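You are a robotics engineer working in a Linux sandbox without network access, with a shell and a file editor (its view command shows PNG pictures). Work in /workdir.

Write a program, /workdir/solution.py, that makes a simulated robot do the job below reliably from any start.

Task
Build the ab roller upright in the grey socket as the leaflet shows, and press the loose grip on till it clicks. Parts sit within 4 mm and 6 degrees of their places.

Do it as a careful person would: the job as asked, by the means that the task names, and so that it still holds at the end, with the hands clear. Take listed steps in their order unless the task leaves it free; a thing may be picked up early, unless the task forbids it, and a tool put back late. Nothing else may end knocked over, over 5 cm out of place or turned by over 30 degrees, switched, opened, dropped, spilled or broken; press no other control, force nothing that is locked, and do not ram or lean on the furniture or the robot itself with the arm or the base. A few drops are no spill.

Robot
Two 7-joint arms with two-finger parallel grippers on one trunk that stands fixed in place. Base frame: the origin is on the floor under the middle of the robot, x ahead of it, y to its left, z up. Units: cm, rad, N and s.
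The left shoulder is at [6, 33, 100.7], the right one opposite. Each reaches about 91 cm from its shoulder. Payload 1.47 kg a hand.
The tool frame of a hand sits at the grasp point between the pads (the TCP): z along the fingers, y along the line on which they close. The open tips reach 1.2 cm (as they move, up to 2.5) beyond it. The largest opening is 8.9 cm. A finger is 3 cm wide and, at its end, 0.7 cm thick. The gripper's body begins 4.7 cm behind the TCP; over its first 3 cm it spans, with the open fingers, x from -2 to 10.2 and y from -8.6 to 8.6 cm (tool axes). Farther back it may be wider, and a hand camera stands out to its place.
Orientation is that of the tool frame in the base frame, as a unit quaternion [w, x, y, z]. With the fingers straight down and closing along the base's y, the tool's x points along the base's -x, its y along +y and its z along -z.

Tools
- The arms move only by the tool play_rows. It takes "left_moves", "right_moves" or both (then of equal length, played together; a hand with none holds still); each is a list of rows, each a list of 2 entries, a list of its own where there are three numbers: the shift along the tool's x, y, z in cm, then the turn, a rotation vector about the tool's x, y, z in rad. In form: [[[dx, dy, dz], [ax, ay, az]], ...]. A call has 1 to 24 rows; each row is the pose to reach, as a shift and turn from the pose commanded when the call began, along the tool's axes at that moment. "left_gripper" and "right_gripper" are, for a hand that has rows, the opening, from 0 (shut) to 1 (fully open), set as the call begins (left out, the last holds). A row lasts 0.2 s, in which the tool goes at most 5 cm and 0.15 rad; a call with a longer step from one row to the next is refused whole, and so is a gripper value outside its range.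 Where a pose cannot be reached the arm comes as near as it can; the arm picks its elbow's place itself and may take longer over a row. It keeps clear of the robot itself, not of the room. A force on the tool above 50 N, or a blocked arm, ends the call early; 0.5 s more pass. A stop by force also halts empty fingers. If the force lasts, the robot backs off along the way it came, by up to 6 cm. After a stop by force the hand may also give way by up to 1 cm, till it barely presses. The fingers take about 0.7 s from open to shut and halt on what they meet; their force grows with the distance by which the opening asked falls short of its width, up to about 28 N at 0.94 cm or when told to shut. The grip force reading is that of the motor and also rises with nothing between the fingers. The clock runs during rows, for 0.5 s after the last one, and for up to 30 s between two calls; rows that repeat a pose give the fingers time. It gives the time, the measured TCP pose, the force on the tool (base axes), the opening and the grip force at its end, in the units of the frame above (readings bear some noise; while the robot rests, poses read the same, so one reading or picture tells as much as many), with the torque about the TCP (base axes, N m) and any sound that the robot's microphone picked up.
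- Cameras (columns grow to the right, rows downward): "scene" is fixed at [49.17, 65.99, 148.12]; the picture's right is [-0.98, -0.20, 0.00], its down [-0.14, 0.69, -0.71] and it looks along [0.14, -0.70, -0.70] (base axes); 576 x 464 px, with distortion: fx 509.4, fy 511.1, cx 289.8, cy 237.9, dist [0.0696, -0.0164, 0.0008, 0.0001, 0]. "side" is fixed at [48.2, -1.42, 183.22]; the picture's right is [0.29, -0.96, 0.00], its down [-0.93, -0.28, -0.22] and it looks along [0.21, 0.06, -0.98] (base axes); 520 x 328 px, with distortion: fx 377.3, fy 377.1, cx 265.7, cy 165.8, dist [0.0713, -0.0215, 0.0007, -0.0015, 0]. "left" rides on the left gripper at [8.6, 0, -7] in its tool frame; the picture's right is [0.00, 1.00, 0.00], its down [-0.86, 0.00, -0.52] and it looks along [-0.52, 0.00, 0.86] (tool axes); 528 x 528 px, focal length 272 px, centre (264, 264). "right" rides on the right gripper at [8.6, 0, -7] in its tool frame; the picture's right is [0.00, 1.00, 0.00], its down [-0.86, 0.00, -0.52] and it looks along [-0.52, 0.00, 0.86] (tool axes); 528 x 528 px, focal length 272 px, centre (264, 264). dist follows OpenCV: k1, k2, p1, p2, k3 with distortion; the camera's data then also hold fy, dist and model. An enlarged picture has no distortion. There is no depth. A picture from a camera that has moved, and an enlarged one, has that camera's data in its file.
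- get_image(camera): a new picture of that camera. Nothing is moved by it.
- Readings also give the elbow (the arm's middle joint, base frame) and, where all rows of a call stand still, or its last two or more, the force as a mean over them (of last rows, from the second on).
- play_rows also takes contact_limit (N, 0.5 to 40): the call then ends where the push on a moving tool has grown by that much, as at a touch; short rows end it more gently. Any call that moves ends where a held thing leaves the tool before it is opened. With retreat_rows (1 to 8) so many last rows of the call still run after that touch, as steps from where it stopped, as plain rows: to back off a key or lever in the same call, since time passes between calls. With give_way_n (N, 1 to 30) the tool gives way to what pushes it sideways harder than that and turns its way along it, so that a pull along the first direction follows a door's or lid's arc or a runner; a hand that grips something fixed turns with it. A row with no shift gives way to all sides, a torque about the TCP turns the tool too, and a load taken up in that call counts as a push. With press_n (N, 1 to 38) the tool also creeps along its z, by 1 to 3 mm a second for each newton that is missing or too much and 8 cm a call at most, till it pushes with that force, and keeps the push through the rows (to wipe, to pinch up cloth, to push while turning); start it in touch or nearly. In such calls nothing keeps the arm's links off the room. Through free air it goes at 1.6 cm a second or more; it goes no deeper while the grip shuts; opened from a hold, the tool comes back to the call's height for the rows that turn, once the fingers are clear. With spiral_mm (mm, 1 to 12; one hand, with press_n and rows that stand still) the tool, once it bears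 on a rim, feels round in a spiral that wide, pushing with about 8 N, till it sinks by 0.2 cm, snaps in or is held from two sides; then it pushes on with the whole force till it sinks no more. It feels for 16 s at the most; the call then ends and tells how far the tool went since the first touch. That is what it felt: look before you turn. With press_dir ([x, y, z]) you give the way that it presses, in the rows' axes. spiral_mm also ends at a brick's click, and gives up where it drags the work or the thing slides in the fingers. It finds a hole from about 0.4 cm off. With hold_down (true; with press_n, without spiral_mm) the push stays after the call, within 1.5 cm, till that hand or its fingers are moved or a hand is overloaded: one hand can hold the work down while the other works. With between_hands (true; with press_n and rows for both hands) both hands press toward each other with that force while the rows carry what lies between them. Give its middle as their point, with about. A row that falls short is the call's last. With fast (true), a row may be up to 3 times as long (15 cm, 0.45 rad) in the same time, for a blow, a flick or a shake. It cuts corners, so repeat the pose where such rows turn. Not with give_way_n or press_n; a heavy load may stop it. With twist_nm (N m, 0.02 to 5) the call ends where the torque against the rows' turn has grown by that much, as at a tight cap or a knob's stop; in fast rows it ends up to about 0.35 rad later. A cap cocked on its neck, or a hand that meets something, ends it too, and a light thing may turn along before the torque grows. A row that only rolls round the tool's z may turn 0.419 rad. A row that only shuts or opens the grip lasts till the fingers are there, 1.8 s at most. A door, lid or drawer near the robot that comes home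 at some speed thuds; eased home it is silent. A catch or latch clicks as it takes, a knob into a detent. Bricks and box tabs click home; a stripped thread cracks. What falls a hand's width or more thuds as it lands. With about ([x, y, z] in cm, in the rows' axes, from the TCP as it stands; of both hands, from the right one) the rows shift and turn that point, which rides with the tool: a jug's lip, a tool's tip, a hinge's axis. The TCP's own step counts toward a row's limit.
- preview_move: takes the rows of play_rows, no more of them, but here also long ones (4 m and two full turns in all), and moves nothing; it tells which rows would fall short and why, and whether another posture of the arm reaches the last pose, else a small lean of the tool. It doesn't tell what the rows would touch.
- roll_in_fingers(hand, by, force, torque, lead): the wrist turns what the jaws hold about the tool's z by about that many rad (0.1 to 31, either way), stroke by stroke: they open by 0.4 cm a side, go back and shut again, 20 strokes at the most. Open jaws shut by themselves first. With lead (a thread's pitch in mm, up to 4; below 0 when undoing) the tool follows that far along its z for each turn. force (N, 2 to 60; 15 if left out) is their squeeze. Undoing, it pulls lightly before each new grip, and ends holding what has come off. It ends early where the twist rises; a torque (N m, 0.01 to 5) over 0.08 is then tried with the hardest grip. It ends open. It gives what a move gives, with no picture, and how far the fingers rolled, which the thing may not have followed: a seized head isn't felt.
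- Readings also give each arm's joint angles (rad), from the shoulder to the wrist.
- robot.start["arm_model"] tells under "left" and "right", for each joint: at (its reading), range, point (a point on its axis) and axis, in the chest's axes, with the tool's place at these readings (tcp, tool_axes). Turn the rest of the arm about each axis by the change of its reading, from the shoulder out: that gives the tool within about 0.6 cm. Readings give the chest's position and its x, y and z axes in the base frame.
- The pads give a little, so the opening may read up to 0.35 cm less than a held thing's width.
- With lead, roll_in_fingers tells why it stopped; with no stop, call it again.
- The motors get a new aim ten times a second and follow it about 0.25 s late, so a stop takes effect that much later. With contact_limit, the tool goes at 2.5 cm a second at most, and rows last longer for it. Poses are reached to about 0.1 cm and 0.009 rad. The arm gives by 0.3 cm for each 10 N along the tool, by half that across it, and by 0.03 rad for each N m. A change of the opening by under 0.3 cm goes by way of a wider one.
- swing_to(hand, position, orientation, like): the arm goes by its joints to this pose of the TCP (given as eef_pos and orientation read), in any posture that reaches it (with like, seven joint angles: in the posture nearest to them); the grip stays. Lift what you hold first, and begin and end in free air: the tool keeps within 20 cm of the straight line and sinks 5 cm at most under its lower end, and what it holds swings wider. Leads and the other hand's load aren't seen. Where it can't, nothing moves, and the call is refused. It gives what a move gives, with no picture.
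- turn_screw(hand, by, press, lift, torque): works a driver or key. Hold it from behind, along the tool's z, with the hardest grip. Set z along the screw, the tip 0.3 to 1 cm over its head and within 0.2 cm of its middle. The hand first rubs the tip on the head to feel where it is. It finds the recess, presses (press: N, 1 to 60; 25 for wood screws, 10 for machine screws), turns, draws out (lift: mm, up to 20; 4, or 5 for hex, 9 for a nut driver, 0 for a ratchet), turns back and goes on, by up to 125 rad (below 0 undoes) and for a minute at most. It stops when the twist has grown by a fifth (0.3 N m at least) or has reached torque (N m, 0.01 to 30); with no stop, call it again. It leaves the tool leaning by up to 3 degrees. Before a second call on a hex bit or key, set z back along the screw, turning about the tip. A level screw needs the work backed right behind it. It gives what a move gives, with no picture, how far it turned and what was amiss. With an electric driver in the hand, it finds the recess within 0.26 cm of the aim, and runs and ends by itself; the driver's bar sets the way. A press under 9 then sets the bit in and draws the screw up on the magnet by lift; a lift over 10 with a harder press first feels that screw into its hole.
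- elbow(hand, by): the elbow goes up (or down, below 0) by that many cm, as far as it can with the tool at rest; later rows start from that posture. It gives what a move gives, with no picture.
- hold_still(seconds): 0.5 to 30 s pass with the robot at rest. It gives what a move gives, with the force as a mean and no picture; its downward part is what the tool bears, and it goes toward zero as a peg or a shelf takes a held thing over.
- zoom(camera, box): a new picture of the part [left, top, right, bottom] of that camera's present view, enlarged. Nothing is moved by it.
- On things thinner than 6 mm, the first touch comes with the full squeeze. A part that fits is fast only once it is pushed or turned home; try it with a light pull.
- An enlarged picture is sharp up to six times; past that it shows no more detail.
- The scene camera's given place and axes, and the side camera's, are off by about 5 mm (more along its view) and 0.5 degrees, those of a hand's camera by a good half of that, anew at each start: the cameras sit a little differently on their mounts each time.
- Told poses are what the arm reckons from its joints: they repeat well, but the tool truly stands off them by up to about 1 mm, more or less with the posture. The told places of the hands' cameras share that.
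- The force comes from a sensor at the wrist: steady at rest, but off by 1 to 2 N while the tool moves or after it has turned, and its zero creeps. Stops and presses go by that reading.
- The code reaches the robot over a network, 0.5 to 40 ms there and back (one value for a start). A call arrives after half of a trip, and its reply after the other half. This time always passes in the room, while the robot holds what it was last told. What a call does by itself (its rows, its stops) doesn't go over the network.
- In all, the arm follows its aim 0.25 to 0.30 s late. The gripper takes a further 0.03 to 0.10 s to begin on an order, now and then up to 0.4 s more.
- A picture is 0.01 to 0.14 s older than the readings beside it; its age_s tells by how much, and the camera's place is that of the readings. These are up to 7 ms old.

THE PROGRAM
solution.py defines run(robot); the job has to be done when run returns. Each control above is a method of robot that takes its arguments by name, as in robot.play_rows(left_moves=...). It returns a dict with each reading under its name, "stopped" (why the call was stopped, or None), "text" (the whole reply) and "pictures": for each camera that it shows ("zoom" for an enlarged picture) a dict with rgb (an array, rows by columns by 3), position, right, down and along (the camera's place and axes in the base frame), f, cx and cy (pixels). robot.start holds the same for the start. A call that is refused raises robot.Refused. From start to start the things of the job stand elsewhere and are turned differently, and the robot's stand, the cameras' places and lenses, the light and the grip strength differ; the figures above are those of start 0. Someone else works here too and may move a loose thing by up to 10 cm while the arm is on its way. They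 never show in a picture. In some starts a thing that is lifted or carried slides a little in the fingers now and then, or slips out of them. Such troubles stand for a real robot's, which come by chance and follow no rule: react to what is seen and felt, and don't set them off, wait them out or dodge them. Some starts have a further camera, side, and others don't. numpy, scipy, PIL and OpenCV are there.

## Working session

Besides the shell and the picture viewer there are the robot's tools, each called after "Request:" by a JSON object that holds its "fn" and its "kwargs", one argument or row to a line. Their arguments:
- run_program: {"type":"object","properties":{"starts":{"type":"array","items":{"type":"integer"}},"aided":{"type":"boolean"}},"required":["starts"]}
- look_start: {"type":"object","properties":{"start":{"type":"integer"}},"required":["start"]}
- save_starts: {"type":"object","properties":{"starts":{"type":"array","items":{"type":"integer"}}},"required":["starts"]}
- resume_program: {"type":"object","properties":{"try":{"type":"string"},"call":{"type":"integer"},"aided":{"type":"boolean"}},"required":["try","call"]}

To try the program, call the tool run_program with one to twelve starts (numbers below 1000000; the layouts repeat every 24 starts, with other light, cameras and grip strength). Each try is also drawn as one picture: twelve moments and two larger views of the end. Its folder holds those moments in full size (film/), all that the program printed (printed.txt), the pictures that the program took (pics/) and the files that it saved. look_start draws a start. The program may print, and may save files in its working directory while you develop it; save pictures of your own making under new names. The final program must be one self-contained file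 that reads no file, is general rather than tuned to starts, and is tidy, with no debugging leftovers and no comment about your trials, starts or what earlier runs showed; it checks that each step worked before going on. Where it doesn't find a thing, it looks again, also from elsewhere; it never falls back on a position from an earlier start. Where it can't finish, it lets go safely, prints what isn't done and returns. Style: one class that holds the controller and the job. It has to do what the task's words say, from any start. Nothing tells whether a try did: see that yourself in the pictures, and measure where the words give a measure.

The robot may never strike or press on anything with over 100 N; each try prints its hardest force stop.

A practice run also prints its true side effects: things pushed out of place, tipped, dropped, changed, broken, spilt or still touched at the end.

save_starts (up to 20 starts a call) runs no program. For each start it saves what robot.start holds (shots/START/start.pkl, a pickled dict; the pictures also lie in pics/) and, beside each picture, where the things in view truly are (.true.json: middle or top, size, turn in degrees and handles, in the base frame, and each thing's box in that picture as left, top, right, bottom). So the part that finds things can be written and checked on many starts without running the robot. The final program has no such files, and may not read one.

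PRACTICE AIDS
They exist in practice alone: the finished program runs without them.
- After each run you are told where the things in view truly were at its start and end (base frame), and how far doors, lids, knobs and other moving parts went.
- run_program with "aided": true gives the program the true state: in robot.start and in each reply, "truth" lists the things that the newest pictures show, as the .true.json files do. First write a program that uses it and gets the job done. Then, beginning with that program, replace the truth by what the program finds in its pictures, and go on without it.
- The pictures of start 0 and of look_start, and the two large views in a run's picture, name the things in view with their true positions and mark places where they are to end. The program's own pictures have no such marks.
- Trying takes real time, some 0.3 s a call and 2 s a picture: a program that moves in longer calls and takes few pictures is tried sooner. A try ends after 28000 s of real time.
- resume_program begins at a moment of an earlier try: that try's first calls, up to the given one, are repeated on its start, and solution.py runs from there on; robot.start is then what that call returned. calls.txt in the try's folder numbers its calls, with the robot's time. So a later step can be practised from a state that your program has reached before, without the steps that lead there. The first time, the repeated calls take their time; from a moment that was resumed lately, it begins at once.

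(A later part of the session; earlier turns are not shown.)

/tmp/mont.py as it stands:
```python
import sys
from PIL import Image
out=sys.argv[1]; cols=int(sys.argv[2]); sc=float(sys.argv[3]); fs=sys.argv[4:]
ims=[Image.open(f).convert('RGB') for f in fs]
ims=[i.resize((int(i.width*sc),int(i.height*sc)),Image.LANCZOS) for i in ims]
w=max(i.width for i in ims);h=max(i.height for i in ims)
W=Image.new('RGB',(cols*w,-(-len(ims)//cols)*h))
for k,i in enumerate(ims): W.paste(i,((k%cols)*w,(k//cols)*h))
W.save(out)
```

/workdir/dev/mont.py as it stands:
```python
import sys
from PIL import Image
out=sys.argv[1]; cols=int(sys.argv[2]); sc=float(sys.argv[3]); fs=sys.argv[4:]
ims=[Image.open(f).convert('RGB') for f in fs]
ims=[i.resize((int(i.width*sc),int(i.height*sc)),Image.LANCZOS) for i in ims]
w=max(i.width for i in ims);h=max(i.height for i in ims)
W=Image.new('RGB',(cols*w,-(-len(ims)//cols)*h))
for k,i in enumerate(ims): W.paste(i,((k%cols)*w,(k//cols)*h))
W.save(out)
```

```bash
cd /workdir && sed -n 520,1000p dev/main.py
```

```text
        parts = [part for part in self.fixtures + self.stack + self.loose if part is not without]
        return np.concatenate([surface(part) for part in parts] + [[(TABLE.back, 0, TABLE.z)]])

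    def hand_clearance(self, pose, opening, points):
        """The room between the hand and the points or, for all but the pads, the table."""
        boxes = hand_boxes(opening)
        local = carry(inv(pose), points)
        near = local[(np.abs(local - (2.5, 0, -8)) < (11.5, 12, 14)).all(1)]
        return min(3.0, box_distance(boxes, near), carry(pose, box_corners(boxes[4:]))[:, 2].min() - TABLE.z)

    def arm_clearance(self, hand, joints, points):
        """The room between the wrist and forearm and the points or the table."""
        tool, at, _ = forward(self.arms[hand], joints)
        wrist = carry(tool, (0, 0, -24.7))
        room = np.inf
        for a, b, radius in ((carry(tool, (0, 0, -20)), wrist, 4.5), (wrist, at[5], 5.0), (at[5], at[3], 5.0)):
            line = np.linspace(a, b, 8)
            over_table = np.hypot((TABLE.front - line[:, 0]).clip(0), (line[:, 2] - TABLE.z).clip(0))
            room = min(room, over_table.min() - radius, segment_distance(a, b, points).min() - radius)
        return room

    def reaches(self, hand, pose, opening, points, room):
        """Whether the arm can hold the tool at a pose with so much room."""
        if self.hand_clearance(pose, opening, points) < room:
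            return False
        joints = inverse(self.arms[hand], pose)
        return joints is not None and joints[3] > 0.6 and self.arm_clearance(hand, joints, points) > room

    def travel(self, hand, goal, opening=None):
        """Takes the hand, with what it holds, to a pose by the first way that is clear."""
        start, points = self.tool(hand), self.obstacles()
        tree = cKDTree(points)
        held = self.held if self.held and self.held.hand == hand else None
        width = self.opening(hand) if opening is None else opening

        def room(pose):
            least = self.hand_clearance(pose, width, points)
            if held:
                load = carry(pose, surface(held))
                least = min(least, tree.query(load, distance_upper_bound=4)[0].min(), load[:, 2].min() - TABLE.z)
            return least

        def passable(way):
            joints = self.joints(hand)
            for pose in between([start, *way], 2.0):
                if room(pose) < needed:
                    return False
                joints = inverse(self.arms[hand], pose, joints)
                if joints is None or self.arm_clearance(hand, joints, points) < 0:
                    return False
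            return True

        needed = min(2.0, room(start) - 0.2, room(goal) - 0.2)
        top = max(start[2, 3], goal[2, 3])
        ways = [[goal]]
        for z in top + np.array([0, 4, 8, 14, 22]):
            over_start, over_goal = (shifted(pose, UP * (z - pose[2, 3])) for pose in (start, goal))
            ways += [[over_start, goal], [over_goal, goal], [over_start, over_goal, goal]]
        ways += [[shifted(start, UP * a), self.home(hand), shifted(goal, UP * b), goal]
                 for a, b in product((0, 8, 16), repeat=2)]
        way = next(filter(passable, ways), None)
        if way is None:
            raise RuntimeError(f"the {hand} hand has no clear way")
        stopped = self.move(hand, *way, opening=opening, step=2.0 if held else 3.0)
        if stopped or norm((self.tool(hand) - goal)[:3, 3]) > 1.5:
            raise RuntimeError(f"the {hand} hand did not arrive ({stopped or 'it fell short'})")

    def home(self, hand):
        """Where the hand waits, with a view of its half of the table."""
        return make_pose((44, 29 * SIDE[hand], TABLE.z + 33), leaning(-0.1 * SIDE[hand], 0.66))

    def go_home(self, hand):
        """Takes the hand home and brings the elbow up again."""
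        home = self.home(hand)
        if self.fixtures and norm((self.tool(hand) - home)[:3]) > 1:
            self.travel(hand, home)
        joints = inverse(self.arms[hand], home)
        if np.abs(joints - self.joints(hand)).max() > 0.35 or norm((self.tool(hand) - home)[:3]) > 1:
            x, y, z, w = Rotation.from_matrix(home[:3, :3]).as_quat().tolist()
            self.readings = self.robot.swing_to(hand=hand, position=home[:3, 3].tolist(),
                                                orientation=[w, x, y, z], like=joints.tolist())
            self.set_fingers(hand, WIDEST)
        elif self.opening(hand) < WIDEST - 0.2:
            self.set_fingers(hand, WIDEST)

    # ------------------------------------------------------------ looking

    def look(self, hand, at=None, radius=None):
        """A picture from the hand's camera; enlarged to a ball, if one is given."""
        camera = self.cameras[hand]
        pose = self.tool(hand) @ camera.mount
        box = None
        if at is not None:
            ball = at + radius * unit(list(product((-1, 0, 1), repeat=3)))
            pixels = project(Bag(pose=pose, f=camera.f, centre=camera.centre), ball).clip(0, camera.width)
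            side = max(np.ptp(pixels, axis=0).max(), camera.width / 5)
            corner = ((pixels.min(0) + pixels.max(0) - side) / 2).clip(0, camera.width - side).astype(int)
            if side < 0.85 * camera.width:
                box = np.r_[corner, corner + int(side)].tolist()
        if box:
            picture = self.robot.zoom(camera=hand, box=box)["pictures"]["zoom"]
        else:
            picture = self.robot.get_image(camera=hand)["pictures"][hand]
        view = make_view(picture, pose, camera.gain)
        view.hands = [(inv(self.tool(h)), hand_boxes(self.opening(h))[:-2]) for h in SIDE]
        return view

    def aim_camera(self, hand, at, distance, slope, toward=None):
        """Brings the camera to look at a point, along an azimuth and sloping from straight down."""
        points = self.obstacles()
        toward = self.bearing(hand, at) if toward is None else toward
        for farther, flatter in ((0, 0), (4, 0), (0, 0.25), (4, -0.2), (9, 0), (4, 0.5), (14, 0.2)):
            sight = leaning(toward, slope + flatter)[:, 2]
            eye = at - (distance + farther) * sight
            facing = self.bearing(hand, eye)
            facing += np.clip(wrap(toward - facing) * np.sin(slope + flatter) / 2, -0.45, 0.45)
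            lean = np.arctan2(sight @ heading(facing), -sight[2]) + CAMERA_LEAN - 0.2
            axes = leaning(facing, lean)
            pose = make_pose(eye - axes @ MOUNT[:3, 3], axes)
            if self.reaches(hand, pose, WIDEST, points, 2.0):
                return self.travel(hand, pose, WIDEST)
        raise RuntimeError(f"the {hand} camera finds no place to look from")

    def calibrate(self, hand):
        """Finds the camera's colour cast on the table, and its true seat from the open fingers."""
        camera = self.cameras[hand]
        for ahead, aside in ((16, 4), (10, 12), (20, -6), (24, 14)):
            self.move(hand, shifted(self.home(hand), (ahead, aside * SIDE[hand], -4)), opening=WIDEST)
            picture = self.robot.get_image(camera=hand)["pictures"][hand]
            pixels = picture["rgb"][100:300:4, ::4].reshape(-1, 3).astype(float)
            light = pixels.min(1)
            table = np.median(pixels[(light >= np.percentile(light, 45)) & (light <= np.percentile(light, 85))], 0)
            camera.gain = table.mean() / table
            fingers = fit([make_view(picture, MOUNT, camera.gain)], "fingers", np.eye(4), 0.3, 0.003, MOUNT, 0.9)
            if fingers.support > 0.8:
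                camera.mount = inv(fingers.pose) @ MOUNT
                return
        raise RuntimeError(f"the {hand} camera does not show the fingers")

    def loose_parts(self, view):
        """The parts in a picture that are not yet built in."""
        covered = np.zeros(view.rgb.shape[:2], np.uint8)
        for part in self.stack:
            pixels = project(view, surface(part)).clip(-5000, 5000).astype(np.int32)
            cv2.fillConvexPoly(covered, cv2.convexHull(pixels), 1)
        return find_parts(view, cv2.dilate(covered, np.ones((15, 15), np.uint8)) > 0, not self.stack)

    def note(self, parts):
        """Adds parts to the known ones; of two sightings of one part the better one stays."""
        kept = []
        for part in sorted(self.loose + parts, key=lambda p: -p.support):
            if not any(KINDS[other.kind].colour == KINDS[part.kind].colour
                       and norm((middle(other) - middle(part))[:2]) < 1.4 * KINDS[part.kind].size for other in kept):
                kept.append(part)
        self.loose = kept

    def survey(self):
        """Looks over the table with both hands at home. Returns the pictures."""
        for hand in SIDE:
            self.go_home(hand)
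        views = [self.look(hand) for hand in SIDE]
        self.loose = []
        self.note([part for view in views for part in self.loose_parts(view)])
        return views

    def search(self):
        """Pictures of the table from one more place after another."""
        for (x, y), hand in product(((62, 12), (76, 16), (60, 42), (76, 40)), ("right", "left")):
            self.go_home(OTHER[hand])
            try:
                self.aim_camera(hand, np.array([x, y * SIDE[hand] - 5, TABLE.z]), 38, 0.15)
            except RuntimeError:
                continue
            yield self.look(hand)

    def find_socket(self, views):
        """Finds the socket on its plate, and lets each hand measure it from close above."""
        top = TABLE.z + PLATE_HEIGHT

        def plates(view):
            for points in patches(view, view.masks["wood"], top, 70):
                centre, sides, angle = cv2.minAreaRect(points[:, :2].astype(np.float32))
                if 10 < min(sides) and max(sides) < 17.5:
                    length = np.radians(angle) + (np.pi / 2 if sides[0] < sides[1] else 0)
                    yield make_pose((*centre, top), rotation(UP * (wrap(length + np.pi / 2, np.pi) - np.pi / 2)))

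        plate = next((plate for source in (views, self.search()) for view in source for plate in plates(view)), None)
        if plate is None:
            raise RuntimeError("the socket is nowhere to be seen")
        self.fixtures.append(Bag(kind="socket", pose=plate))
        for hand in SIDE:
            self.go_home(OTHER[hand])
            for distance, slope in ((17, 0.05), (21, 0.2), (25, 0.35)):
                self.aim_camera(hand, carry(plate, 5 * UP), distance, slope)
                view = self.look(hand)
                socket = fit([view], "socket", next(plates(view), plate), (2, 2, 0.1), 0.001)
                socket = fit([self.look(hand, middle(socket), 4.5)], "socket", socket.pose, (1, 1, 0.1), 0.001, reach=0.4)
                if socket.support > 0.7:
                    break
            else:
                raise RuntimeError("the socket could not be measured")
            self.sockets[hand] = self.fixtures[-1].pose = socket.pose

    def locate(self, kind):
        """Finds a loose part of a kind and measures it from two sides."""
        def sighted():
            return sorted((part for part in self.loose if part.kind == kind),
                          key=lambda part: (part.support < 0.5, norm(middle(part) - self.sockets["left"][:3, 3])))

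        places = self.search()
        while True:
            for sighting in sighted():
                part = self.measure(sighting)
                if part:
                    return part
            view = next(places, None)
            if view is None:
                raise RuntimeError(f"no loose {kind} is to be seen")
            self.note(self.loose_parts(view))

    def measure(self, sighting):
        """Looks closely at a sighted part. Returns it, or None if it is not there."""
        kind, size = sighting.kind, KINDS[sighting.kind].size
        hand = "left" if middle(sighting)[1] > 0 else "right"
        self.go_home(OTHER[hand])
        self.aim_camera(hand, middle(sighting), 19 + size, 0.0)
        first = self.look(hand)
        seen = [part for part in self.loose_parts(first) if part.support > 0.45]
        self.loose = [part for part in self.loose if part is not sighting]
        self.note(seen)
        part = min((part for part in seen if part.kind == kind), default=None,
                   key=lambda part: norm(middle(part) - middle(sighting)))
        if part is None:
            return None
        self.aim_camera(hand, middle(part), 17 + size, 0.4)
        second = self.look(hand, middle(part), size + 2)
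        part = fit([first, second], kind, part.pose)
        if part.support < 0.45:
            return None
        if slant(part.pose) < 0.07 and abs(part.pose[2, 3] - TABLE.z) < 0.5:
            flat = make_pose((*part.pose[:2, 3], TABLE.z), rotation(UP * azimuth(part.pose[:3, 0])))
            part = fit([first, second], kind, flat, (1, 1, 0.001), 0.0001, reach=0.4)
        self.loose = [other for other in self.loose
                      if other.kind != kind or norm(middle(other) - middle(part)) > 1.4 * size] + [part]
        return part

    # ------------------------------------------------------------ planning a grasp

    def seat(self, hand):
        """Where the next part belongs, as this hand measures it."""
        return shifted(self.sockets[hand], UP * sum(KINDS[part.kind].height for part in self.stack))

    def entry(self, hand):
        """The height at which the next part meets the socket's mouth or the axle's tip."""
        return self.sockets[hand][2, 3] + (AXLE_LENGTH if self.stack else KINDS["socket"].height)

    def placing_pose(self, hand, kind, in_tool):
        """The tool's pose with the held part on its seat; wheels with their spokes as in the leaflet."""
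        seat = self.seat(hand)
        poses = [turned(seat, UP * spin, seat[:3, 3]) @ inv(in_tool)
                 for spin in np.arange(0, 2 * np.pi - 0.01, SPOKE_PITCH if kind == "wheel" else 0.05)]
        return min(poses, key=lambda pose: self.skew(hand, pose))

    def skew(self, hand, pose):
        """How far the tool is turned out of the upright plane through its arm."""
        return abs(wrap(azimuth(pose[:3, 1]) + np.pi / 2 - self.bearing(hand, pose[:3, 3])))

    def grasps(self, hand, part):
        """Poses of the tool in the part's frame that hold it well, each with a cost."""
        def grasp(toward, lean, point, pad):
            axes = leaning(toward, lean)
            return make_pose(point - axes @ pad, axes)

        to_part = part.pose[:3, :3].T
        ahead = azimuth(to_part @ heading(self.bearing(hand, middle(part))))
        corner = (-1.5, 0, fingertip(KINDS[part.kind].width))
        if part.kind == "wheel":
            for gap, off, way, lean in product(range(5), (0, -0.1, 0.1), (-1, 1), (0.52, 0.7)):
                spot = (gap + 0.5) * SPOKE_PITCH + off
                toward = spot + way * np.pi / 2
                point = 7.2 * heading(spot) - (2.1 - 2.8 * lean) * heading(toward) + 0.3 * UP
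                yield 2 * abs(off) + 4 * lean, grasp(toward, lean, point, corner)
        elif part.kind == "ring":
            for off, lean in product(np.arange(-8, 9) * 0.2, (1.03, 0.9, 0.75, 0.6)):
                yield -4 * lean, grasp(ahead + off, lean, (lean - 0.75) * heading(ahead + off) + 0.1 * UP, corner)
        elif slant(part.pose) < 0.7:
            for off, lean in product(np.arange(-4, 5) * 0.2, (1.1, 0.9)):
                yield -2 * lean, grasp(ahead + off, lean, (13.2 if part.kind == "axle" else 7.0) * UP, (0, 0, 0.6))
        else:
            spots = (13.2, 15.0) if part.kind == "axle" else (7.0, 5.5)
            for off, lean, spot, depth in product((0, -0.25, 0.25, -0.5, 0.5), (1.15, 1.35), spots, (0.7, 1.1, 1.5)):
                yield (abs(off) + lean + depth + abs(spot - spots[0]) / 3,
                       grasp(azimuth(to_part @ -UP) + off, lean, spot * UP, (0, 0, depth)))

    def plan_grasp(self, part):
        """The hand, the grasp and the opening with which a part can be both taken and built in."""
        options = []
        for hand in SIDE:
            for cost, grasp in self.grasps(hand, part):
                pose = part.pose @ grasp
                cost += max(0, -SIDE[hand] * pose[1, 3]) / 8
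                cost += self.skew(hand, pose) * (0.2 if slant(part.pose) > 0.7 else 1)
                if carry(pose, box_corners(hand_boxes(KINDS[part.kind].width)))[:, 2].min() > TABLE.z:
                    options.append((cost, hand, grasp))
        options.sort(key=lambda option: option[0])
        points, kind = self.obstacles(without=part), KINDS[part.kind]
        for opening, room in ((kind.opening, 0.35), (kind.width + 0.8, 0.1)):
            for _, hand, grasp in options:
                pose = part.pose @ grasp
                if all(self.reaches(hand, shifted(pose, UP * z), opening, points, room) for z in (0, 2.5, 6)):
                    place = self.placing_pose(hand, part.kind, inv(grasp))
                    over = shifted(place, UP * (self.entry(hand) + 3 - self.seat(hand)[2, 3]))
                    if self.reaches(hand, over, kind.width, points, 0):
                        return hand, grasp, opening
        raise RuntimeError(f"the {part.kind} lies where no hand can take it")

    # ------------------------------------------------------------ the steps

    def pick(self, kind):
        """Takes a part of this kind off the table."""
        part = self.locate(kind)
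        hand, grasp, opening = self.plan_grasp(part)
        self.go_home(OTHER[hand])
        pose = part.pose @ grasp
        rise = surface(part)[:, 2].max() + 1.5 - carry(pose, box_corners(hand_boxes(opening)[:2]))[:, 2].min()
        self.travel(hand, shifted(pose, UP * min(rise, 8)), opening)
        view = self.look(hand, middle(part), KINDS[kind].size + 2)
        now = fit([view], kind, part.pose, (1, 1, 0.001), (0.0001, 0.0001, 0.03), reach=0.8)
        if kind == "wheel":
            now = with_spokes(view, now)
        if now.support < 0.4 or norm((now.pose @ grasp - pose)[:3, 3]) > 1.2:
            raise RuntimeError(f"the {kind} is no longer where it was")
        pose = now.pose @ grasp
        if self.move(hand, shifted(pose, UP * (min(rise, 8) - 1)), pose, step=0.45, contact_limit=6):
            if self.tool(hand)[2, 3] > pose[2, 3] + 0.3:
                raise RuntimeError(f"the fingers met something above the {kind}")
            self.move(hand, shifted(self.tool(hand), 0.15 * UP))
        self.set_fingers(hand, 0)
        self.held = Bag(kind=kind, hand=hand, pose=inv(self.tool(hand)) @ now.pose, taken_at=self.tool(hand))
        self.check_hold()
        self.loose = [other for other in self.loose if other is not part]
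        self.move(hand, shifted(pose, 5 * UP), step=1.0)
        self.check_hold()

    def check_hold(self):
        held = self.held
        if abs(self.opening(held.hand) - KINDS[held.kind].width) > 0.7:
            raise RuntimeError(f"the {held.kind} is not in the fingers")

    def see_held(self, watcher=None):
        """Measures how the part sits in the fingers; watcher is the other hand, if it looks on."""
        self.check_hold()
        held, tool = self.held, self.tool(self.held.hand)
        part = Bag(kind=held.kind, pose=tool @ held.pose)
        view = self.look(watcher or held.hand, middle(part), KINDS[held.kind].size + 2)
        if watcher:
            self.anchor(view, watcher)
        pads = tool @ make_pose((0, 0, 1.2))
        best = None
        for swing in (0, -0.2, 0.2, -0.45, 0.45):
            guess = turned(part.pose, tool[:3, 1] * swing, pads[:3, 3])
            loose = held.kind == "wheel"
            seen = fit([view], held.kind, guess, (0.7, 0.2 if loose else 0.03, 0.7),
                       (0.1, 0.3, 0.1) if loose else (0.005, 0.3, 0.005), pads, reach=1.2)
            if best is None or seen.support > best.support:
                best = seen
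            if best.support > 0.7:
                break
        if best.support < 0.4:
            raise RuntimeError(f"the {held.kind} cannot be made out in the fingers")
        held.pose = inv(tool) @ best.pose

    def anchor(self, view, watcher):
        """Shifts the watching camera so that it sees the socket where the working hand measured it."""
        offset = (self.sockets[OTHER[watcher]] - self.sockets[watcher])[:3, 3]
        view.pose = shifted(view.pose, offset)
        view.eye = view.pose[:3, 3]

    def over_seat(self, height, aside=(0, 0, 0)):
        """The tool's pose that holds the part upright over its seat, with its foot at a height."""
        held = self.held
        pose = self.placing_pose(held.hand, held.kind, held.pose)
        return shifted(pose, UP * (height - self.seat(held.hand)[2, 3]) + aside)

    def thread(self):
        """Brings the held part over the axle, or the axle over the socket, and feels it in."""
        held = self.held
        hand, entry = held.hand, self.entry(held.hand)
        watcher = OTHER[hand] if held.kind in ("axle", "grip") else None
        self.travel(hand, self.over_seat(entry + 3))
        if watcher:
            self.aim_camera(watcher, np.r_[self.seat(hand)[:2, 3], entry + 4], 25, 0.95, -0.95 * SIDE[watcher])
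        self.see_held(watcher)
        for aside in [np.zeros(3)] * 2 + list(0.35 * heading(np.arange(6) * np.pi / 3)):
            self.move(hand, self.over_seat(entry + 3, aside), self.over_seat(entry + 0.9, aside), step=1.0)
            self.see_held(watcher)
            self.move(hand, self.over_seat(entry + 0.6, aside))
            stopped = self.move(hand, self.over_seat(entry - 1.6, aside), step=0.15, settle=0, contact_limit=4)
            self.check_hold()
            if not stopped:
                return
            self.move(hand, shifted(self.tool(hand), 2.5 * UP), step=0.6)
        raise RuntimeError(f"the {held.kind} does not go in")

    def foot(self):
        """The height of the held part's lower face."""
        return (self.tool(self.held.hand) @ self.held.pose)[2, 3]

    def lower(self):
        """Slides the threaded part down to its seat."""
        held = self.held
        seat = self.seat(held.hand)[2, 3]
        while self.foot() > seat + 1.0:
            height = max(self.foot() - 6, seat + 0.6)
            if self.move(held.hand, self.over_seat(height), step=0.45, settle=0, contact_limit=8):
                return
        self.move(held.hand, self.over_seat(seat - 0.15), step=0.1, settle=0, contact_limit=3)

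    def let_go(self):
        """Opens the fingers and draws the hand back from the part."""
        held, self.held = self.held, None
        self.set_fingers(held.hand, KINDS[held.kind].opening)
        tool = self.tool(held.hand)
        back = -unit(tool[:3, 2] * (1, 1, 0))
        clear = shifted(tool, UP * (4.0 if held.kind == "wheel" else 0.8))
        self.move(held.hand, clear, shifted(clear, 7 * back + 2 * UP), step=1.0, settle=0)

    def press(self):
        hand = self.held.hand
        for force in (15, 25, 36):
            down = (self.tool(hand)[:3, :3].T @ -UP).tolist()
            self.readings = self.robot.play_rows(**{hand + "_moves": [[[0, 0, 0], [0, 0, 0]]] * 10},
                                                 press_n=force, press_dir=down)
            if "click" in self.readings["text"]:
                break

    def build_in(self, kind):
        self.survey()
        self.pick(kind)
        hand = self.held.hand
        self.thread()
        self.lower()
        if kind == "grip":
            self.press()
        self.let_go()
        self.stack.append(Bag(kind=kind, pose=self.seat(hand)))

    def run(self):
        for hand in SIDE:
            self.go_home(hand)
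        for hand in SIDE:
            self.calibrate(hand)
        views = [self.look(hand) for hand in SIDE]
        self.note([part for view in views for part in self.loose_parts(view)])
        self.find_socket(views)
        self.survey()
        for part in self.loose:
            if part.kind == "axle":
                at = carry(part.pose, 11.05 * UP)
                self.fixtures.append(Bag(kind="rest", pose=make_pose((*at[:2], TABLE.z), rotation(UP * azimuth(part.pose[:3, 2])))))
        for kind in STEPS:
            self.build_in(kind)
        self.survey()


def run(robot):
    RollerBuilder(robot).run()
```

```bash
cd /workdir && cat dev/wrap.py dev/mk.sh; cat runs/007_start0/printed.txt | cut -c1-260
```

```text
# ======================= development wrapper =======================
import pickle, sys, time
np.set_printoptions(precision=2, suppress=True, linewidth=220)
class Spy:
    def __init__(s, robot):
        s.r = robot; s.start = robot.start; s.Refused = robot.Refused; s.n = 0; s.truth = robot.start.get('truth') or []
    def __getattr__(s, name):
        def call(**kw):
            s.n += 1
            f = sys._getframe(1); names = []
            while f and len(names) < 4:
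                if f.f_code.co_name not in ('run', 'move', '<listcomp>', '<genexpr>', '<module>', 'w') and not f.f_code.co_name.startswith(('_', 'run_')): names.append(f.f_code.co_name)
                f = f.f_back
            l = getattr(s.r, name)(**kw)
            if l.get('truth'): s.truth = l['truth']
            h = kw.get('hand') or ('left' if 'left_moves' in kw else 'right')
            if 't' in l:
                extra = {k: v for k, v in l.items() if k not in ('t', 'stopped', 'text', 'pictures', 'truth') and not k.startswith(('left_', 'right_', 'chest')) and 'joints allow' not in k}
                print(f'#{s.n}', l['t'], '<'.join(names[:3]), h[0], l[h + '_eef_pos'], 'F', l[h + '_ft_force'], 'M', l[h + '_moment'], 'w', l[h + '_grip_width'], l[h + '_gripper_force'], 'q', np.round(l[h + '_joint angles'], 1).tolist(), ('STOP ' + l['stopped']) if l['stopped'] else '', ('EXTRA ' + str(extra)) if extra else '')
            return l
        return call
_fit = fit
def _desc(p):
    if p.kind == 'fingers': return f'{inv(p.pose)[:3,3]} sup {p.support:.2f}'
    c = carry(p.pose, UP * (AXLE_LENGTH if p.kind == 'axle' else KINDS[p.kind].height) / 2)
    t = min((t for t in SPY.truth if t['name'].endswith(p.kind)), key=lambda t: norm(c - t['centre']), default=None)
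    return f'{c} z {p.pose[:3,2]*57.3} yaw {np.degrees(azimuth(p.pose[:3,0])):.0f} sup {p.support:.2f}' + (f" err {c-t['centre']} tilt {t['tilt']} yaw {t['yaw']}" if t else '')
def fit(views, kind, pose, *a, **k):
    p = _fit(views, kind, pose, *a, **k)
    who = sys._getframe(1).f_code.co_name
    if who not in ('find_parts', '<listcomp>'):
        print('   fit', who, kind, 'pic', getattr(views[-1], 'n', '-'), _desc(p))
        v = views[-1]
        if hasattr(v, 'n'):
            im = (v.rgb.clip(0, 1) * 255).astype(np.uint8)[..., ::-1].copy()
            pts = carry(p.pose, outline(kind, carry(inv(p.pose), v.eye))[0])
            for u in project(v, pts[visible(v, pts)]): cv2.circle(im, tuple(np.round(u).astype(int).tolist()), 1, (0, 255, 0), -1)
            cv2.putText(im, f'{v.n} {who} {p.support:.2f}', (4, 16), 0, .6, (0, 255, 255), 2)
            cv2.imwrite(f'f{v.n:03d}.jpg', im)
    return p
class Dbg(RollerBuilder):
    def look(s, hand, *a, **k):
        v = super().look(hand, *a, **k); v.n = SPY.n
        META[v.n] = dict(pose=v.pose, f=v.f, centre=v.centre, hands=v.hands, gain=s.cameras[hand].gain, hand=hand, truth=SPY.truth, stack=list(s.stack), fixtures=list(s.fixtures), loose=list(s.loose), sockets=dict(s.sockets),
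                         held=s.held and Bag(**vars(s.held)), readings={k: v for k, v in s.readings.items() if k != 'pictures'})
        return v
    def survey(s):
        v = super().survey()
        print('   survey', '; '.join(f'{p.kind} {middle(p)} {p.support:.2f}' for p in s.loose))
        return v
    def build_in(s, kind):
        print('=====', kind); return super().build_in(kind)
META = {}
def run(robot):
    global SPY
    SPY = Spy(robot)
    try: Dbg(SPY).run()
    finally:
        pickle.dump(META, open('meta.pkl', 'wb'))
        print('cpu', round(time.process_time(), 1)); print(' ' * 1500, 'end')
#!/bin/bash
cd /workdir/dev; cat main.py wrap.py $1 > ../solution.py; python -m py_compile ../solution.py; rm -rf ../__pycache__
#1 3.8 go_home l [43.93, 28.96, 106.99] F [2.1, -1.8, 4.1] M [0.42, 0.66, 0.12] w 8.89 0.1 q [0.1, -0.8, 0.0, 2.7, 0.0, 0.6, 0.0]  
#2 5.2 set_fingers<go_home l [43.94, 28.95, 106.99] F [2.1, -1.8, 4.0] M [0.41, 0.65, 0.11] w 8.89 0.1 q [0.1, -0.8, 0.0, 2.7, 0.0, 0.6, 0.0]  
#3 8.9 go_home r [44.02, -29.03, 106.99] F [0.0, -0.1, 0.4] M [0.04, 0.01, 0.03] w 8.89 0.0 q [0.1, -0.8, 0.0, 2.7, 0.0, 0.6, -0.0]  
#4 10.2 set_fingers<go_home r [44.03, -29.01, 106.99] F [-0.1, 0.2, 0.4] M [0.0, -0.01, -0.01] w 8.89 0.0 q [0.1, -0.8, 0.0, 2.7, 0.0, 0.6, -0.0]  
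#5 12.4 calibrate l [60.06, 33.06, 102.97] F [2.4, -1.6, 3.5] M [0.38, 0.61, 0.09] w 8.89 0.0 q [0.2, -0.2, -0.2, 2.3, 0.1, 0.3, -0.2]  
   fit calibrate fingers pic - [-0.08  0.31 -0.35] sup 0.94
#7 14.6 calibrate r [59.98, -32.99, 103.03] F [0.4, 0.0, 0.7] M [0.02, 0.07, 0.02] w 8.89 0.0 q [0.2, -0.2, -0.2, 2.3, 0.1, 0.3, -0.2]  
   fit calibrate fingers pic - [-0.26 -0.17  0.21] sup 0.95
#11 17.1 travel<go_home<find_socket r [43.93, -29.02, 106.93] F [0.0, -0.2, 0.1] M [0.05, -0.02, 0.04] w 8.89 0.0 q [0.1, -0.8, 0.0, 2.7, 0.0, 0.6, -0.0]  
#12 20.6 travel<aim_camera<find_socket l [65.33, 0.15, 87.88] F [2.4, -1.1, 3.4] M [0.4, 0.53, -0.07] w 8.89 0.1 q [0.4, 0.5, 0.1, 1.7, -0.1, 0.5, 0.0]  
   fit find_socket socket pic 13 [70.94 -5.96 78.01] z [ 0.   0.  57.3] yaw -90 sup 1.00
   fit find_socket socket pic 14 [70.94 -6.02 77.95] z [-0.    0.01 57.3 ] yaw -90 sup 0.96
#15 24.4 travel<go_home<find_socket l [43.87, 28.91, 106.87] F [2.5, -2.2, 3.7] M [0.46, 0.66, 0.15] w 8.89 0.1 q [0.3, -0.8, -0.1, 2.7, -0.2, 0.6, 0.2]  
#16 28.0 travel<aim_camera<find_socket r [65.28, -5.38, 87.75] F [-0.1, -0.3, 0.4] M [0.06, -0.04, 0.03] w 8.89 0.0 q [0.2, 0.5, 0.2, 1.8, -0.2, 0.5, 0.1]  
   fit find_socket socket pic 17 [71.   -6.12 78.01] z [ 0.   0.  57.3] yaw -90 sup 1.00
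   fit find_socket socket pic 18 [71.   -6.15 77.93] z [-0.    0.01 57.3 ] yaw -90 sup 0.99
#19 31.5 travel<go_home<survey r [43.99, -28.88, 107.13] F [0.1, -0.1, 0.4] M [0.04, 0.02, 0.03] w 8.89 0.0 q [0.1, -0.8, 0.0, 2.7, 0.0, 0.6, 0.0]  
   survey ring [ 57.04 -17.71  72.75] 1.00; ring [ 54.41 -25.43  73.33] 1.00; grip [ 54.19 -41.84  79.09] 1.00; axle [55.09 27.26 76.98] 0.99; wheel [73.11 14.49 75.89] 0.88; wheel [ 75.04 -24.83  75.95] 0.81
===== axle
   survey ring [ 57.04 -17.72  72.79] 1.00; ring [ 54.42 -25.42  73.24] 1.00; grip [ 54.18 -41.85  79.09] 1.00; axle [55.09 27.25 77.  ] 0.99; wheel [73.12 14.48 75.88] 0.88; wheel [ 75.05 -24.85  75.97] 0.84
#24 34.7 travel<aim_camera<measure l [49.43, 27.94, 92.56] F [2.6, -1.3, 3.7] M [0.37, 0.57, 0.0] w 8.89 0.0 q [0.3, -0.3, -0.2, 2.6, -0.1, 0.5, 0.1]  
#26 36.4 travel<aim_camera<measure l [44.54, 28.59, 87.56] F [2.4, -2.2, 4.4] M [0.46, 0.73, 0.18] w 8.89 0.1 q [-0.2, -0.2, 0.2, 3.0, -0.2, -0.4, 0.2]  
   fit measure axle pic 27 [55.39 19.6  77.5 ] z [  2.26 -57.26   0.02] yaw -88 sup 0.98 err [-0.01  0.   -0.  ] tilt 90 yaw 2.0
#28 40.8 travel<pick<build_in l [55.42, 19.21, 83.66] F [1.9, -0.4, 0.8] M [0.07, 0.25, 0.02] w 5.0 0.1 q [0.7, 0.5, -0.3, 1.9, -0.3, 1.1, -1.0]  
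   fit pick axle pic 29 [55.4  19.68 77.5 ] z [  2.27 -57.25   0.02] yaw -88 sup 1.00 err [-0.    0.08 -0.  ] tilt 90 yaw 2.0
#30 44.5 pick<build_in<build_in l [55.38, 19.31, 78.11] F [0.3, -0.2, 0.1] M [0.02, 0.04, 0.03] w 5.0 0.1 q [0.7, 0.6, -0.3, 1.9, -0.3, 0.9, -0.9]  
#31 46.2 set_fingers<pick<build_in l [55.38, 19.31, 78.11] F [0.1, 0.0, 0.0] M [0.0, 0.04, 0.05] w 1.55 27.7 q [0.7, 0.6, -0.3, 1.9, -0.3, 0.9, -0.9]  
#32 48.2 pick<build_in<build_in l [55.49, 19.2, 83.21] F [-0.3, 0.6, -1.4] M [-0.14, -0.05, -0.02] w 1.55 27.7 q [0.7, 0.5, -0.3, 1.9, -0.3, 1.0, -0.9]  
#33 52.4 travel<thread<build_in l [70.27, -5.75, 96.86] F [-0.6, -2.2, 2.2] M [0.5, 0.43, 0.4] w 1.55 28.1 q [0.2, 0.7, 0.6, 1.7, 0.6, -0.5, -0.8]  
#34 55.4 travel<aim_camera<thread r [62.48, -20.68, 88.55] F [-0.2, 0.2, 0.4] M [-0.01, 0.0, -0.03] w 8.89 0.0 q [2.3, -0.9, -2.2, 2.5, -0.3, -0.9, -0.6]  
   fit see_held axle pic 35 [70.89 -6.05 96.42] z [-0.04 -0.16 57.3 ] yaw -30 sup 0.96 err [ 0.09  0.05 -0.18] tilt 0 yaw -27.0
#36 57.1 thread<build_in<build_in l [70.36, -5.77, 94.84] F [0.0, -1.7, 2.5] M [0.49, 0.49, 0.33] w 1.55 27.8 q [0.2, 0.8, 0.6, 1.8, 0.5, -0.6, -0.8]  
   fit see_held axle pic 37 [70.91 -6.05 94.39] z [-0.06  0.53 57.3 ] yaw -30 sup 0.96 err [ 0.01  0.05 -0.21] tilt 0 yaw -27.0
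#38 58.2 thread<build_in<build_in l [70.37, -5.74, 94.53] F [0.1, -1.9, 2.4] M [0.48, 0.5, 0.33] w 1.55 27.8 q [0.2, 0.8, 0.6, 1.7, 0.5, -0.6, -0.8]  
#39 61.8 thread<build_in<build_in l [70.41, -5.68, 92.36] F [-0.3, -0.4, -1.4] M [0.04, -0.03, 0.07] w 1.55 27.9 q [0.2, 0.8, 0.6, 1.7, 0.5, -0.6, -0.7]  
#40 63.7 lower<build_in<build_in l [70.4, -5.73, 89.53] F [0.2, 0.0, -1.6] M [0.0, -0.02, -0.01] w 1.55 27.7 q [0.2, 0.9, 0.6, 1.7, 0.4, -0.6, -0.7]  
#41 65.9 lower<build_in<build_in l [70.39, -5.76, 88.87] F [0.6, 0.5, -0.7] M [-0.01, 0.03, -0.06] w 1.55 28.1 q [0.2, 0.9, 0.6, 1.7, 0.4, -0.6, -0.7]  
#42 67.6 set_fingers<let_go<build_in l [70.39, -5.76, 88.87] F [0.1, 0.3, -0.2] M [-0.03, 0.0, -0.05] w 4.97 0.0 q [0.2, 0.9, 0.6, 1.7, 0.4, -0.6, -0.7]  
#43 70.0 let_go<build_in<build_in l [64.21, -2.31, 91.56] F [0.1, 0.2, -0.1] M [-0.02, 0.0, -0.02] w 4.97 0.0 q [0.1, 0.7, 0.7, 2.1, 0.4, -0.8, -0.6]  
===== ring
#44 73.8 travel<go_home<survey l [43.95, 28.97, 106.86] F [0.7, 0.6, -0.7] M [-0.09, 0.02, -0.1] w 4.97 0.1 q [0.2, -0.8, -0.1, 2.7, -0.1, 0.6, 0.1]  
#45 75.5 set_fingers<go_home<survey l [43.95, 28.96, 106.86] F [0.8, 0.9, -0.6] M [-0.13, 0.04, -0.14] w 8.89 0.1 q [0.2, -0.8, -0.1, 2.7, -0.1, 0.6, 0.1]  
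#46 78.7 travel<go_home<survey r [44.0, -28.87, 107.09] F [0.1, -0.4, 0.6] M [0.08, 0.04, 0.04] w 8.89 0.1 q [0.1, -0.8, 0.0, 2.7, -0.0, 0.6, 0.0]  
   survey ring [ 56.95 -17.63  72.8 ] 1.00; ring [ 54.33 -25.35  73.42] 1.00; grip [ 54.17 -41.77  79.09] 1.00; wheel [73.16 14.53 75.92] 0.88; wheel [ 75.01 -24.71  75.9 ] 0.82
#49 81.8 travel<aim_camera<measure r [51.51, -19.36, 84.22] F [0.2, -0.5, 0.4] M [0.1, 0.01, 0.04] w 8.89 0.1 q [0.2, 0.1, 0.1, 2.5, -0.0, 0.2, 0.0]  
#51 83.4 travel<aim_camera<measure r [48.04, -20.68, 80.93] F [-0.3, -0.3, 0.7] M [0.04, 0.0, 0.03] w 8.89 0.0 q [0.5, 0.3, -0.3, 2.8, -0.1, -0.7, 0.1]  
   fit measure ring pic 52 [ 56.76 -18.14  74.45] z [-0.37 -0.24 57.3 ] yaw -0 sup 0.70 err [ 0.06 -0.14 -0.05] tilt 0 yaw -51.0
   fit measure ring pic 52 [ 56.74 -18.14  74.5 ] z [-0.  -0.  57.3] yaw -0 sup 0.70 err [ 0.04 -0.14 -0.  ] tilt 0 yaw -51.0
#53 85.2 travel<pick<build_in r [55.87, -18.37, 78.97] F [-0.3, -0.4, 0.8] M [0.02, 0.04, 0.05] w 5.18 0.1 q [0.5, 0.7, -0.2, 2.6, -0.0, -1.1, 0.2]  
   fit pick ring pic 54 [ 56.74 -18.15  74.5 ] z [-0.  -0.  57.3] yaw -0 sup 0.86 err [ 0.04 -0.15 -0.  ] tilt 0 yaw -51.0
#55 87.2 pick<build_in<build_in r [55.86, -18.52, 76.61] F [0.2, 0.2, 0.1] M [-0.02, 0.03, -0.02] w 5.18 0.1 q [0.5, 0.8, -0.2, 2.5, -0.0, -1.2, 0.2]  
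#56 89.0 set_fingers<pick<build_in r [55.85, -18.52, 76.6] F [0.0, 0.2, 0.2] M [-0.02, 0.02, -0.02] w 3.74 27.6 q [0.5, 0.8, -0.2, 2.5, -0.0, -1.2, 0.2]  
#57 90.9 pick<build_in<build_in r [55.77, -18.33, 81.56] F [0.1, -0.1, -0.3] M [0.02, -0.01, 0.02] w 3.74 27.6 q [0.5, 0.6, -0.2, 2.6, -0.1, -1.1, 0.1]  
#58 96.7 travel<thread<build_in r [70.27, -6.77, 107.11] F [0.4, 0.2, -0.4] M [0.01, -0.01, -0.01] w 3.74 28.0 q [0.1, 0.3, 0.2, 1.9, -0.6, -0.1, 0.5]  
   fit see_held ring pic 59 [ 71.2   -6.32 104.96] z [-12.15  -5.07  55.77] yaw 7 sup 0.90 err [ 0.1  -0.02 -0.04] tilt 0 yaw -44.0
#60 98.7 thread<build_in<build_in r [70.56, -6.43, 105.26] F [0.1, 0.2, -0.3] M [-0.01, -0.02, -0.02] w 3.74 27.7 q [-0.1, 0.3, 0.6, 1.8, -0.4, 0.3, 0.2]  
   fit see_held ring pic 61 [ 71.02  -6.18 102.89] z [-1.83 -1.24 57.26] yaw 8 sup 1.00 err [ 0.12 -0.08 -0.11] tilt 13 yaw -44.0
#62 99.7 thread<build_in<build_in r [70.59, -6.33, 105.09] F [0.5, 0.1, -0.5] M [0.0, 0.01, 0.01] w 3.74 27.7 q [-0.1, 0.3, 0.5, 1.8, -0.4, 0.3, 0.2]  
#63 103.5 thread<build_in<build_in r [70.69, -6.34, 103.31] F [0.0, 0.2, 0.7] M [0.01, -0.06, -0.01] w 3.74 27.4 q [-0.1, 0.4, 0.5, 1.8, -0.4, 0.3, 0.3] STOP stopped in row 16 (right hand): the force on the tool changed by as much as was asked; the commanded p
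#64 105.4 thread<build_in<build_in r [70.6, -6.32, 105.88] F [-0.3, 0.3, 0.1] M [-0.05, -0.01, -0.04] w 3.74 28.4 q [-0.1, 0.3, 0.6, 1.7, -0.4, 0.4, 0.2]  
#65 107.2 thread<build_in<build_in r [70.68, -6.37, 105.26] F [-0.6, 0.0, 0.0] M [-0.01, -0.05, -0.02] w 3.74 27.5 q [-0.1, 0.3, 0.5, 1.8, -0.4, 0.3, 0.2]  
   fit see_held ring pic 66 [ 71.07  -6.17 102.87] z [-0.58 -0.52 57.29] yaw 8 sup 1.00 err [ 0.07 -0.07 -0.13] tilt 15 yaw -45.0
#67 108.2 thread<build_in<build_in r [70.59, -6.37, 105.04] F [0.0, 0.5, 0.0] M [-0.07, 0.0, -0.05] w 3.74 27.5 q [-0.1, 0.3, 0.5, 1.8, -0.4, 0.4, 0.2]  
#68 111.8 thread<build_in<build_in r [70.7, -6.27, 103.37] F [0.1, -0.3, 0.9] M [0.04, -0.02, 0.02] w 3.74 27.9 q [-0.1, 0.4, 0.5, 1.8, -0.4, 0.3, 0.2] STOP stopped in row 15 (right hand): the force on the tool changed by as much as was asked; the commanded po
#69 113.6 thread<build_in<build_in r [70.69, -6.29, 105.88] F [-0.3, -0.5, 0.0] M [0.05, -0.03, 0.03] w 3.74 28.3 q [-0.1, 0.3, 0.6, 1.7, -0.3, 0.4, 0.2]  
#70 115.4 thread<build_in<build_in r [70.95, -6.35, 105.32] F [0.0, -0.4, -0.2] M [0.05, -0.01, 0.04] w 3.74 28.1 q [-0.1, 0.4, 0.5, 1.7, -0.4, 0.4, 0.2]  
   fit see_held ring pic 71 [ 71.32  -6.18 102.91] z [ 0.4   0.29 57.3 ] yaw 7 sup 1.00 err [ 0.12 -0.08 -0.09] tilt 16 yaw -45.0
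#72 116.4 thread<build_in<build_in r [70.94, -6.32, 104.99] F [0.3, -0.4, 0.1] M [0.04, 0.06, 0.05] w 3.74 27.9 q [-0.1, 0.4, 0.5, 1.7, -0.4, 0.3, 0.2]  
#73 120.2 thread<build_in<build_in r [70.97, -6.28, 103.3] F [-0.1, 0.2, 0.4] M [0.01, -0.08, -0.02] w 3.74 27.4 q [-0.1, 0.4, 0.5, 1.8, -0.4, 0.3, 0.2] STOP stopped in row 15 (right hand): the force on the tool changed by as much as was asked; the commanded p
#74 122.0 thread<build_in<build_in r [70.99, -6.28, 105.87] F [-0.1, -0.3, -0.3] M [0.05, -0.03, 0.02] w 3.74 27.3 q [-0.1, 0.3, 0.5, 1.7, -0.3, 0.4, 0.2]  
#75 123.8 thread<build_in<build_in r [70.76, -6.04, 105.25] F [-0.3, 0.2, 0.0] M [-0.03, -0.03, -0.03] w 3.74 27.8 q [-0.1, 0.3, 0.5, 1.7, -0.4, 0.3, 0.2]  
   fit see_held ring pic 76 [ 71.16  -5.87 102.85] z [-0.37  0.02 57.3 ] yaw 8 sup 1.00 err [ 0.06 -0.07 -0.15] tilt 15 yaw -45.0
#77 124.8 thread<build_in<build_in r [70.77, -6.02, 105.02] F [0.0, 0.3, -0.1] M [-0.03, 0.0, -0.01] w 3.74 27.6 q [-0.1, 0.4, 0.5, 1.7, -0.4, 0.4, 0.2]  
#78 128.7 thread<build_in<build_in r [70.83, -5.94, 103.31] F [0.2, -0.3, 0.1] M [0.07, -0.09, 0.02] w 3.74 28.0 q [-0.1, 0.4, 0.5, 1.8, -0.4, 0.3, 0.2] STOP stopped in row 15 (right hand): the force on the tool changed by as much as was asked; the commanded p
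#79 130.4 thread<build_in<build_in r [70.85, -6.01, 105.83] F [0.1, 0.1, -0.5] M [0.0, -0.02, -0.01] w 3.74 27.5 q [-0.1, 0.3, 0.5, 1.7, -0.3, 0.4, 0.2]  
#80 132.2 thread<build_in<build_in r [70.39, -6.03, 105.32] F [-0.2, 0.1, 0.0] M [-0.01, -0.01, -0.02] w 3.74 28.0 q [-0.1, 0.3, 0.5, 1.8, -0.3, 0.3, 0.2]  
   fit see_held ring pic 81 [ 70.78  -5.86 102.92] z [-0.15  0.02 57.3 ] yaw 8 sup 1.00 err [ 0.08 -0.06 -0.08] tilt 15 yaw -45.0
#82 133.2 thread<build_in<build_in r [70.5, -6.01, 105.0] F [0.1, -0.2, -0.5] M [0.04, -0.03, 0.02] w 3.74 27.8 q [-0.1, 0.3, 0.5, 1.8, -0.4, 0.3, 0.2]  
#83 136.8 thread<build_in<build_in r [70.42, -6.02, 103.36] F [-0.2, -0.4, 0.9] M [0.04, -0.03, 0.01] w 3.74 27.3 q [-0.1, 0.4, 0.5, 1.8, -0.4, 0.3, 0.2] STOP stopped in row 15 (right hand): the force on the tool changed by as much as was asked; the commanded 
#84 138.6 thread<build_in<build_in r [70.46, -6.06, 105.92] F [0.1, -0.1, 0.2] M [-0.01, 0.04, 0.01] w 3.74 27.7 q [-0.1, 0.3, 0.5, 1.7, -0.3, 0.4, 0.2]  
#85 140.5 thread<build_in<build_in r [70.26, -6.32, 105.26] F [-0.1, -0.1, 0.4] M [0.0, 0.03, 0.01] w 3.74 27.4 q [-0.1, 0.3, 0.5, 1.8, -0.3, 0.3, 0.2]  
   fit see_held ring pic 86 [ 70.64  -6.15 102.87] z [-0.49 -0.3  57.3 ] yaw 8 sup 1.00 err [ 0.04 -0.05 -0.03] tilt 16 yaw -45.0
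#87 141.5 thread<build_in<build_in r [70.26, -6.33, 105.05] F [-0.1, 0.0, 0.0] M [0.0, 0.0, -0.01] w 3.74 27.3 q [-0.1, 0.3, 0.5, 1.8, -0.3, 0.3, 0.2]  
#88 143.4 thread<build_in<build_in r [70.33, -6.31, 104.7] F [-0.2, -0.2, 1.0] M [0.0, -0.01, 0.01] w 3.74 28.1 q [-0.1, 0.3, 0.5, 1.8, -0.3, 0.3, 0.2] STOP stopped in row 7 (right hand): the force on the tool changed by as much as was asked; the commanded pos
#89 145.2 thread<build_in<build_in r [70.25, -6.26, 107.18] F [0.2, -0.1, 0.1] M [0.0, 0.03, 0.01] w 3.74 27.3 q [-0.1, 0.3, 0.5, 1.7, -0.3, 0.4, 0.2]  
#90 146.8 thread<build_in<build_in r [70.49, -6.67, 105.34] F [0.1, 0.2, 0.2] M [-0.04, 0.03, -0.02] w 3.74 27.5 q [-0.1, 0.3, 0.5, 1.8, -0.3, 0.4, 0.2]  
   fit see_held ring pic 91 [ 70.86  -6.5  102.95] z [ 0.27 -0.03 57.3 ] yaw 8 sup 1.00 err [ 0.06 -0.1  -0.05] tilt 16 yaw -45.0
#92 147.8 thread<build_in<build_in r [70.46, -6.59, 105.0] F [-0.2, -0.2, 0.2] M [0.0, 0.01, 0.01] w 3.74 28.1 q [-0.1, 0.3, 0.5, 1.8, -0.3, 0.4, 0.2]  
#93 149.7 thread<build_in<build_in r [70.46, -6.6, 104.65] F [-0.1, 0.0, 1.0] M [-0.01, -0.01, -0.01] w 3.74 27.6 q [-0.1, 0.3, 0.5, 1.8, -0.3, 0.3, 0.2] STOP stopped in row 7 (right hand): the force on the tool changed by as much as was asked; the commanded p
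#94 151.4 thread<build_in<build_in r [70.44, -6.63, 107.22] F [0.0, 0.0, -0.2] M [-0.01, -0.01, -0.01] w 3.74 27.5 q [-0.1, 0.3, 0.5, 1.7, -0.3, 0.4, 0.2]  
#95 153.0 thread<build_in<build_in r [70.81, -6.65, 105.26] F [0.3, -0.2, -0.2] M [0.03, 0.03, 0.03] w 3.74 27.7 q [-0.1, 0.3, 0.5, 1.7, -0.3, 0.4, 0.2]  
   fit see_held ring pic 96 [ 71.18  -6.49 102.86] z [-0.4  -0.19 57.3 ] yaw 8 sup 1.00 err [ 0.08 -0.09 -0.04] tilt 16 yaw -45.0
#97 154.0 thread<build_in<build_in r [70.81, -6.62, 105.07] F [0.1, -0.2, 0.2] M [0.01, 0.05, 0.03] w 3.74 27.7 q [-0.1, 0.3, 0.5, 1.7, -0.3, 0.4, 0.2]  
#98 157.7 thread<build_in<build_in r [70.91, -6.53, 103.35] F [-0.2, 0.6, 0.4] M [-0.01, -0.11, -0.06] w 3.74 27.6 q [-0.1, 0.4, 0.5, 1.8, -0.3, 0.3, 0.2] STOP stopped in row 15 (right hand): the force on the tool changed by as much as was asked; the commanded
#99 159.5 thread<build_in<build_in r [70.88, -6.62, 105.97] F [-0.2, 0.3, -0.6] M [-0.02, -0.08, -0.05] w 3.74 27.3 q [-0.1, 0.3, 0.5, 1.7, -0.3, 0.4, 0.2]  
cpu 6.0
                                                                                                                                                                                                                                                                    
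Traceback (most recent call last):
  File "solution.py", line 1045, in run
    try: Dbg(SPY).run()
         ~~~~~~~~~~~~^^
  File "solution.py", line 981, in run
    self.build_in(kind)
    ~~~~~~~~~~~~~^^^^^^
  File "solution.py", line 1040, in build_in
    print('=====', kind); return super().build_in(kind)
                                 ~~~~~~~~~~~~~~~~^^^^^^
  File "solution.py", line 960, in build_in
    self.thread()
    ~~~~~~~~~~~^^
  File "solution.py", line 922, in thread
    raise RuntimeError(f"the {held.kind} does not go in")
RuntimeError: the ring does not go in
```

```bash
cd /workdir && ls runs/007_start0 | head -50; python dev/mont.py /tmp/m.png 3 1 runs/007_start0/f052.jpg runs/007_start0/f054.jpg runs/007_start0/f059.jpg runs/007_start0/f061.jpg runs/007_start0/f066.jpg runs/007_start0/f037.jpg
```

```text
calls.txt
f013.jpg
f014.jpg
f017.jpg
f018.jpg
f027.jpg
f029.jpg
f035.jpg
f037.jpg
f052.jpg
f054.jpg
f059.jpg
f061.jpg
f066.jpg
f071.jpg
f076.jpg
f081.jpg
f086.jpg
f091.jpg
f096.jpg
film
film.png
meta.pkl
pics
printed.txt
solution.py
```

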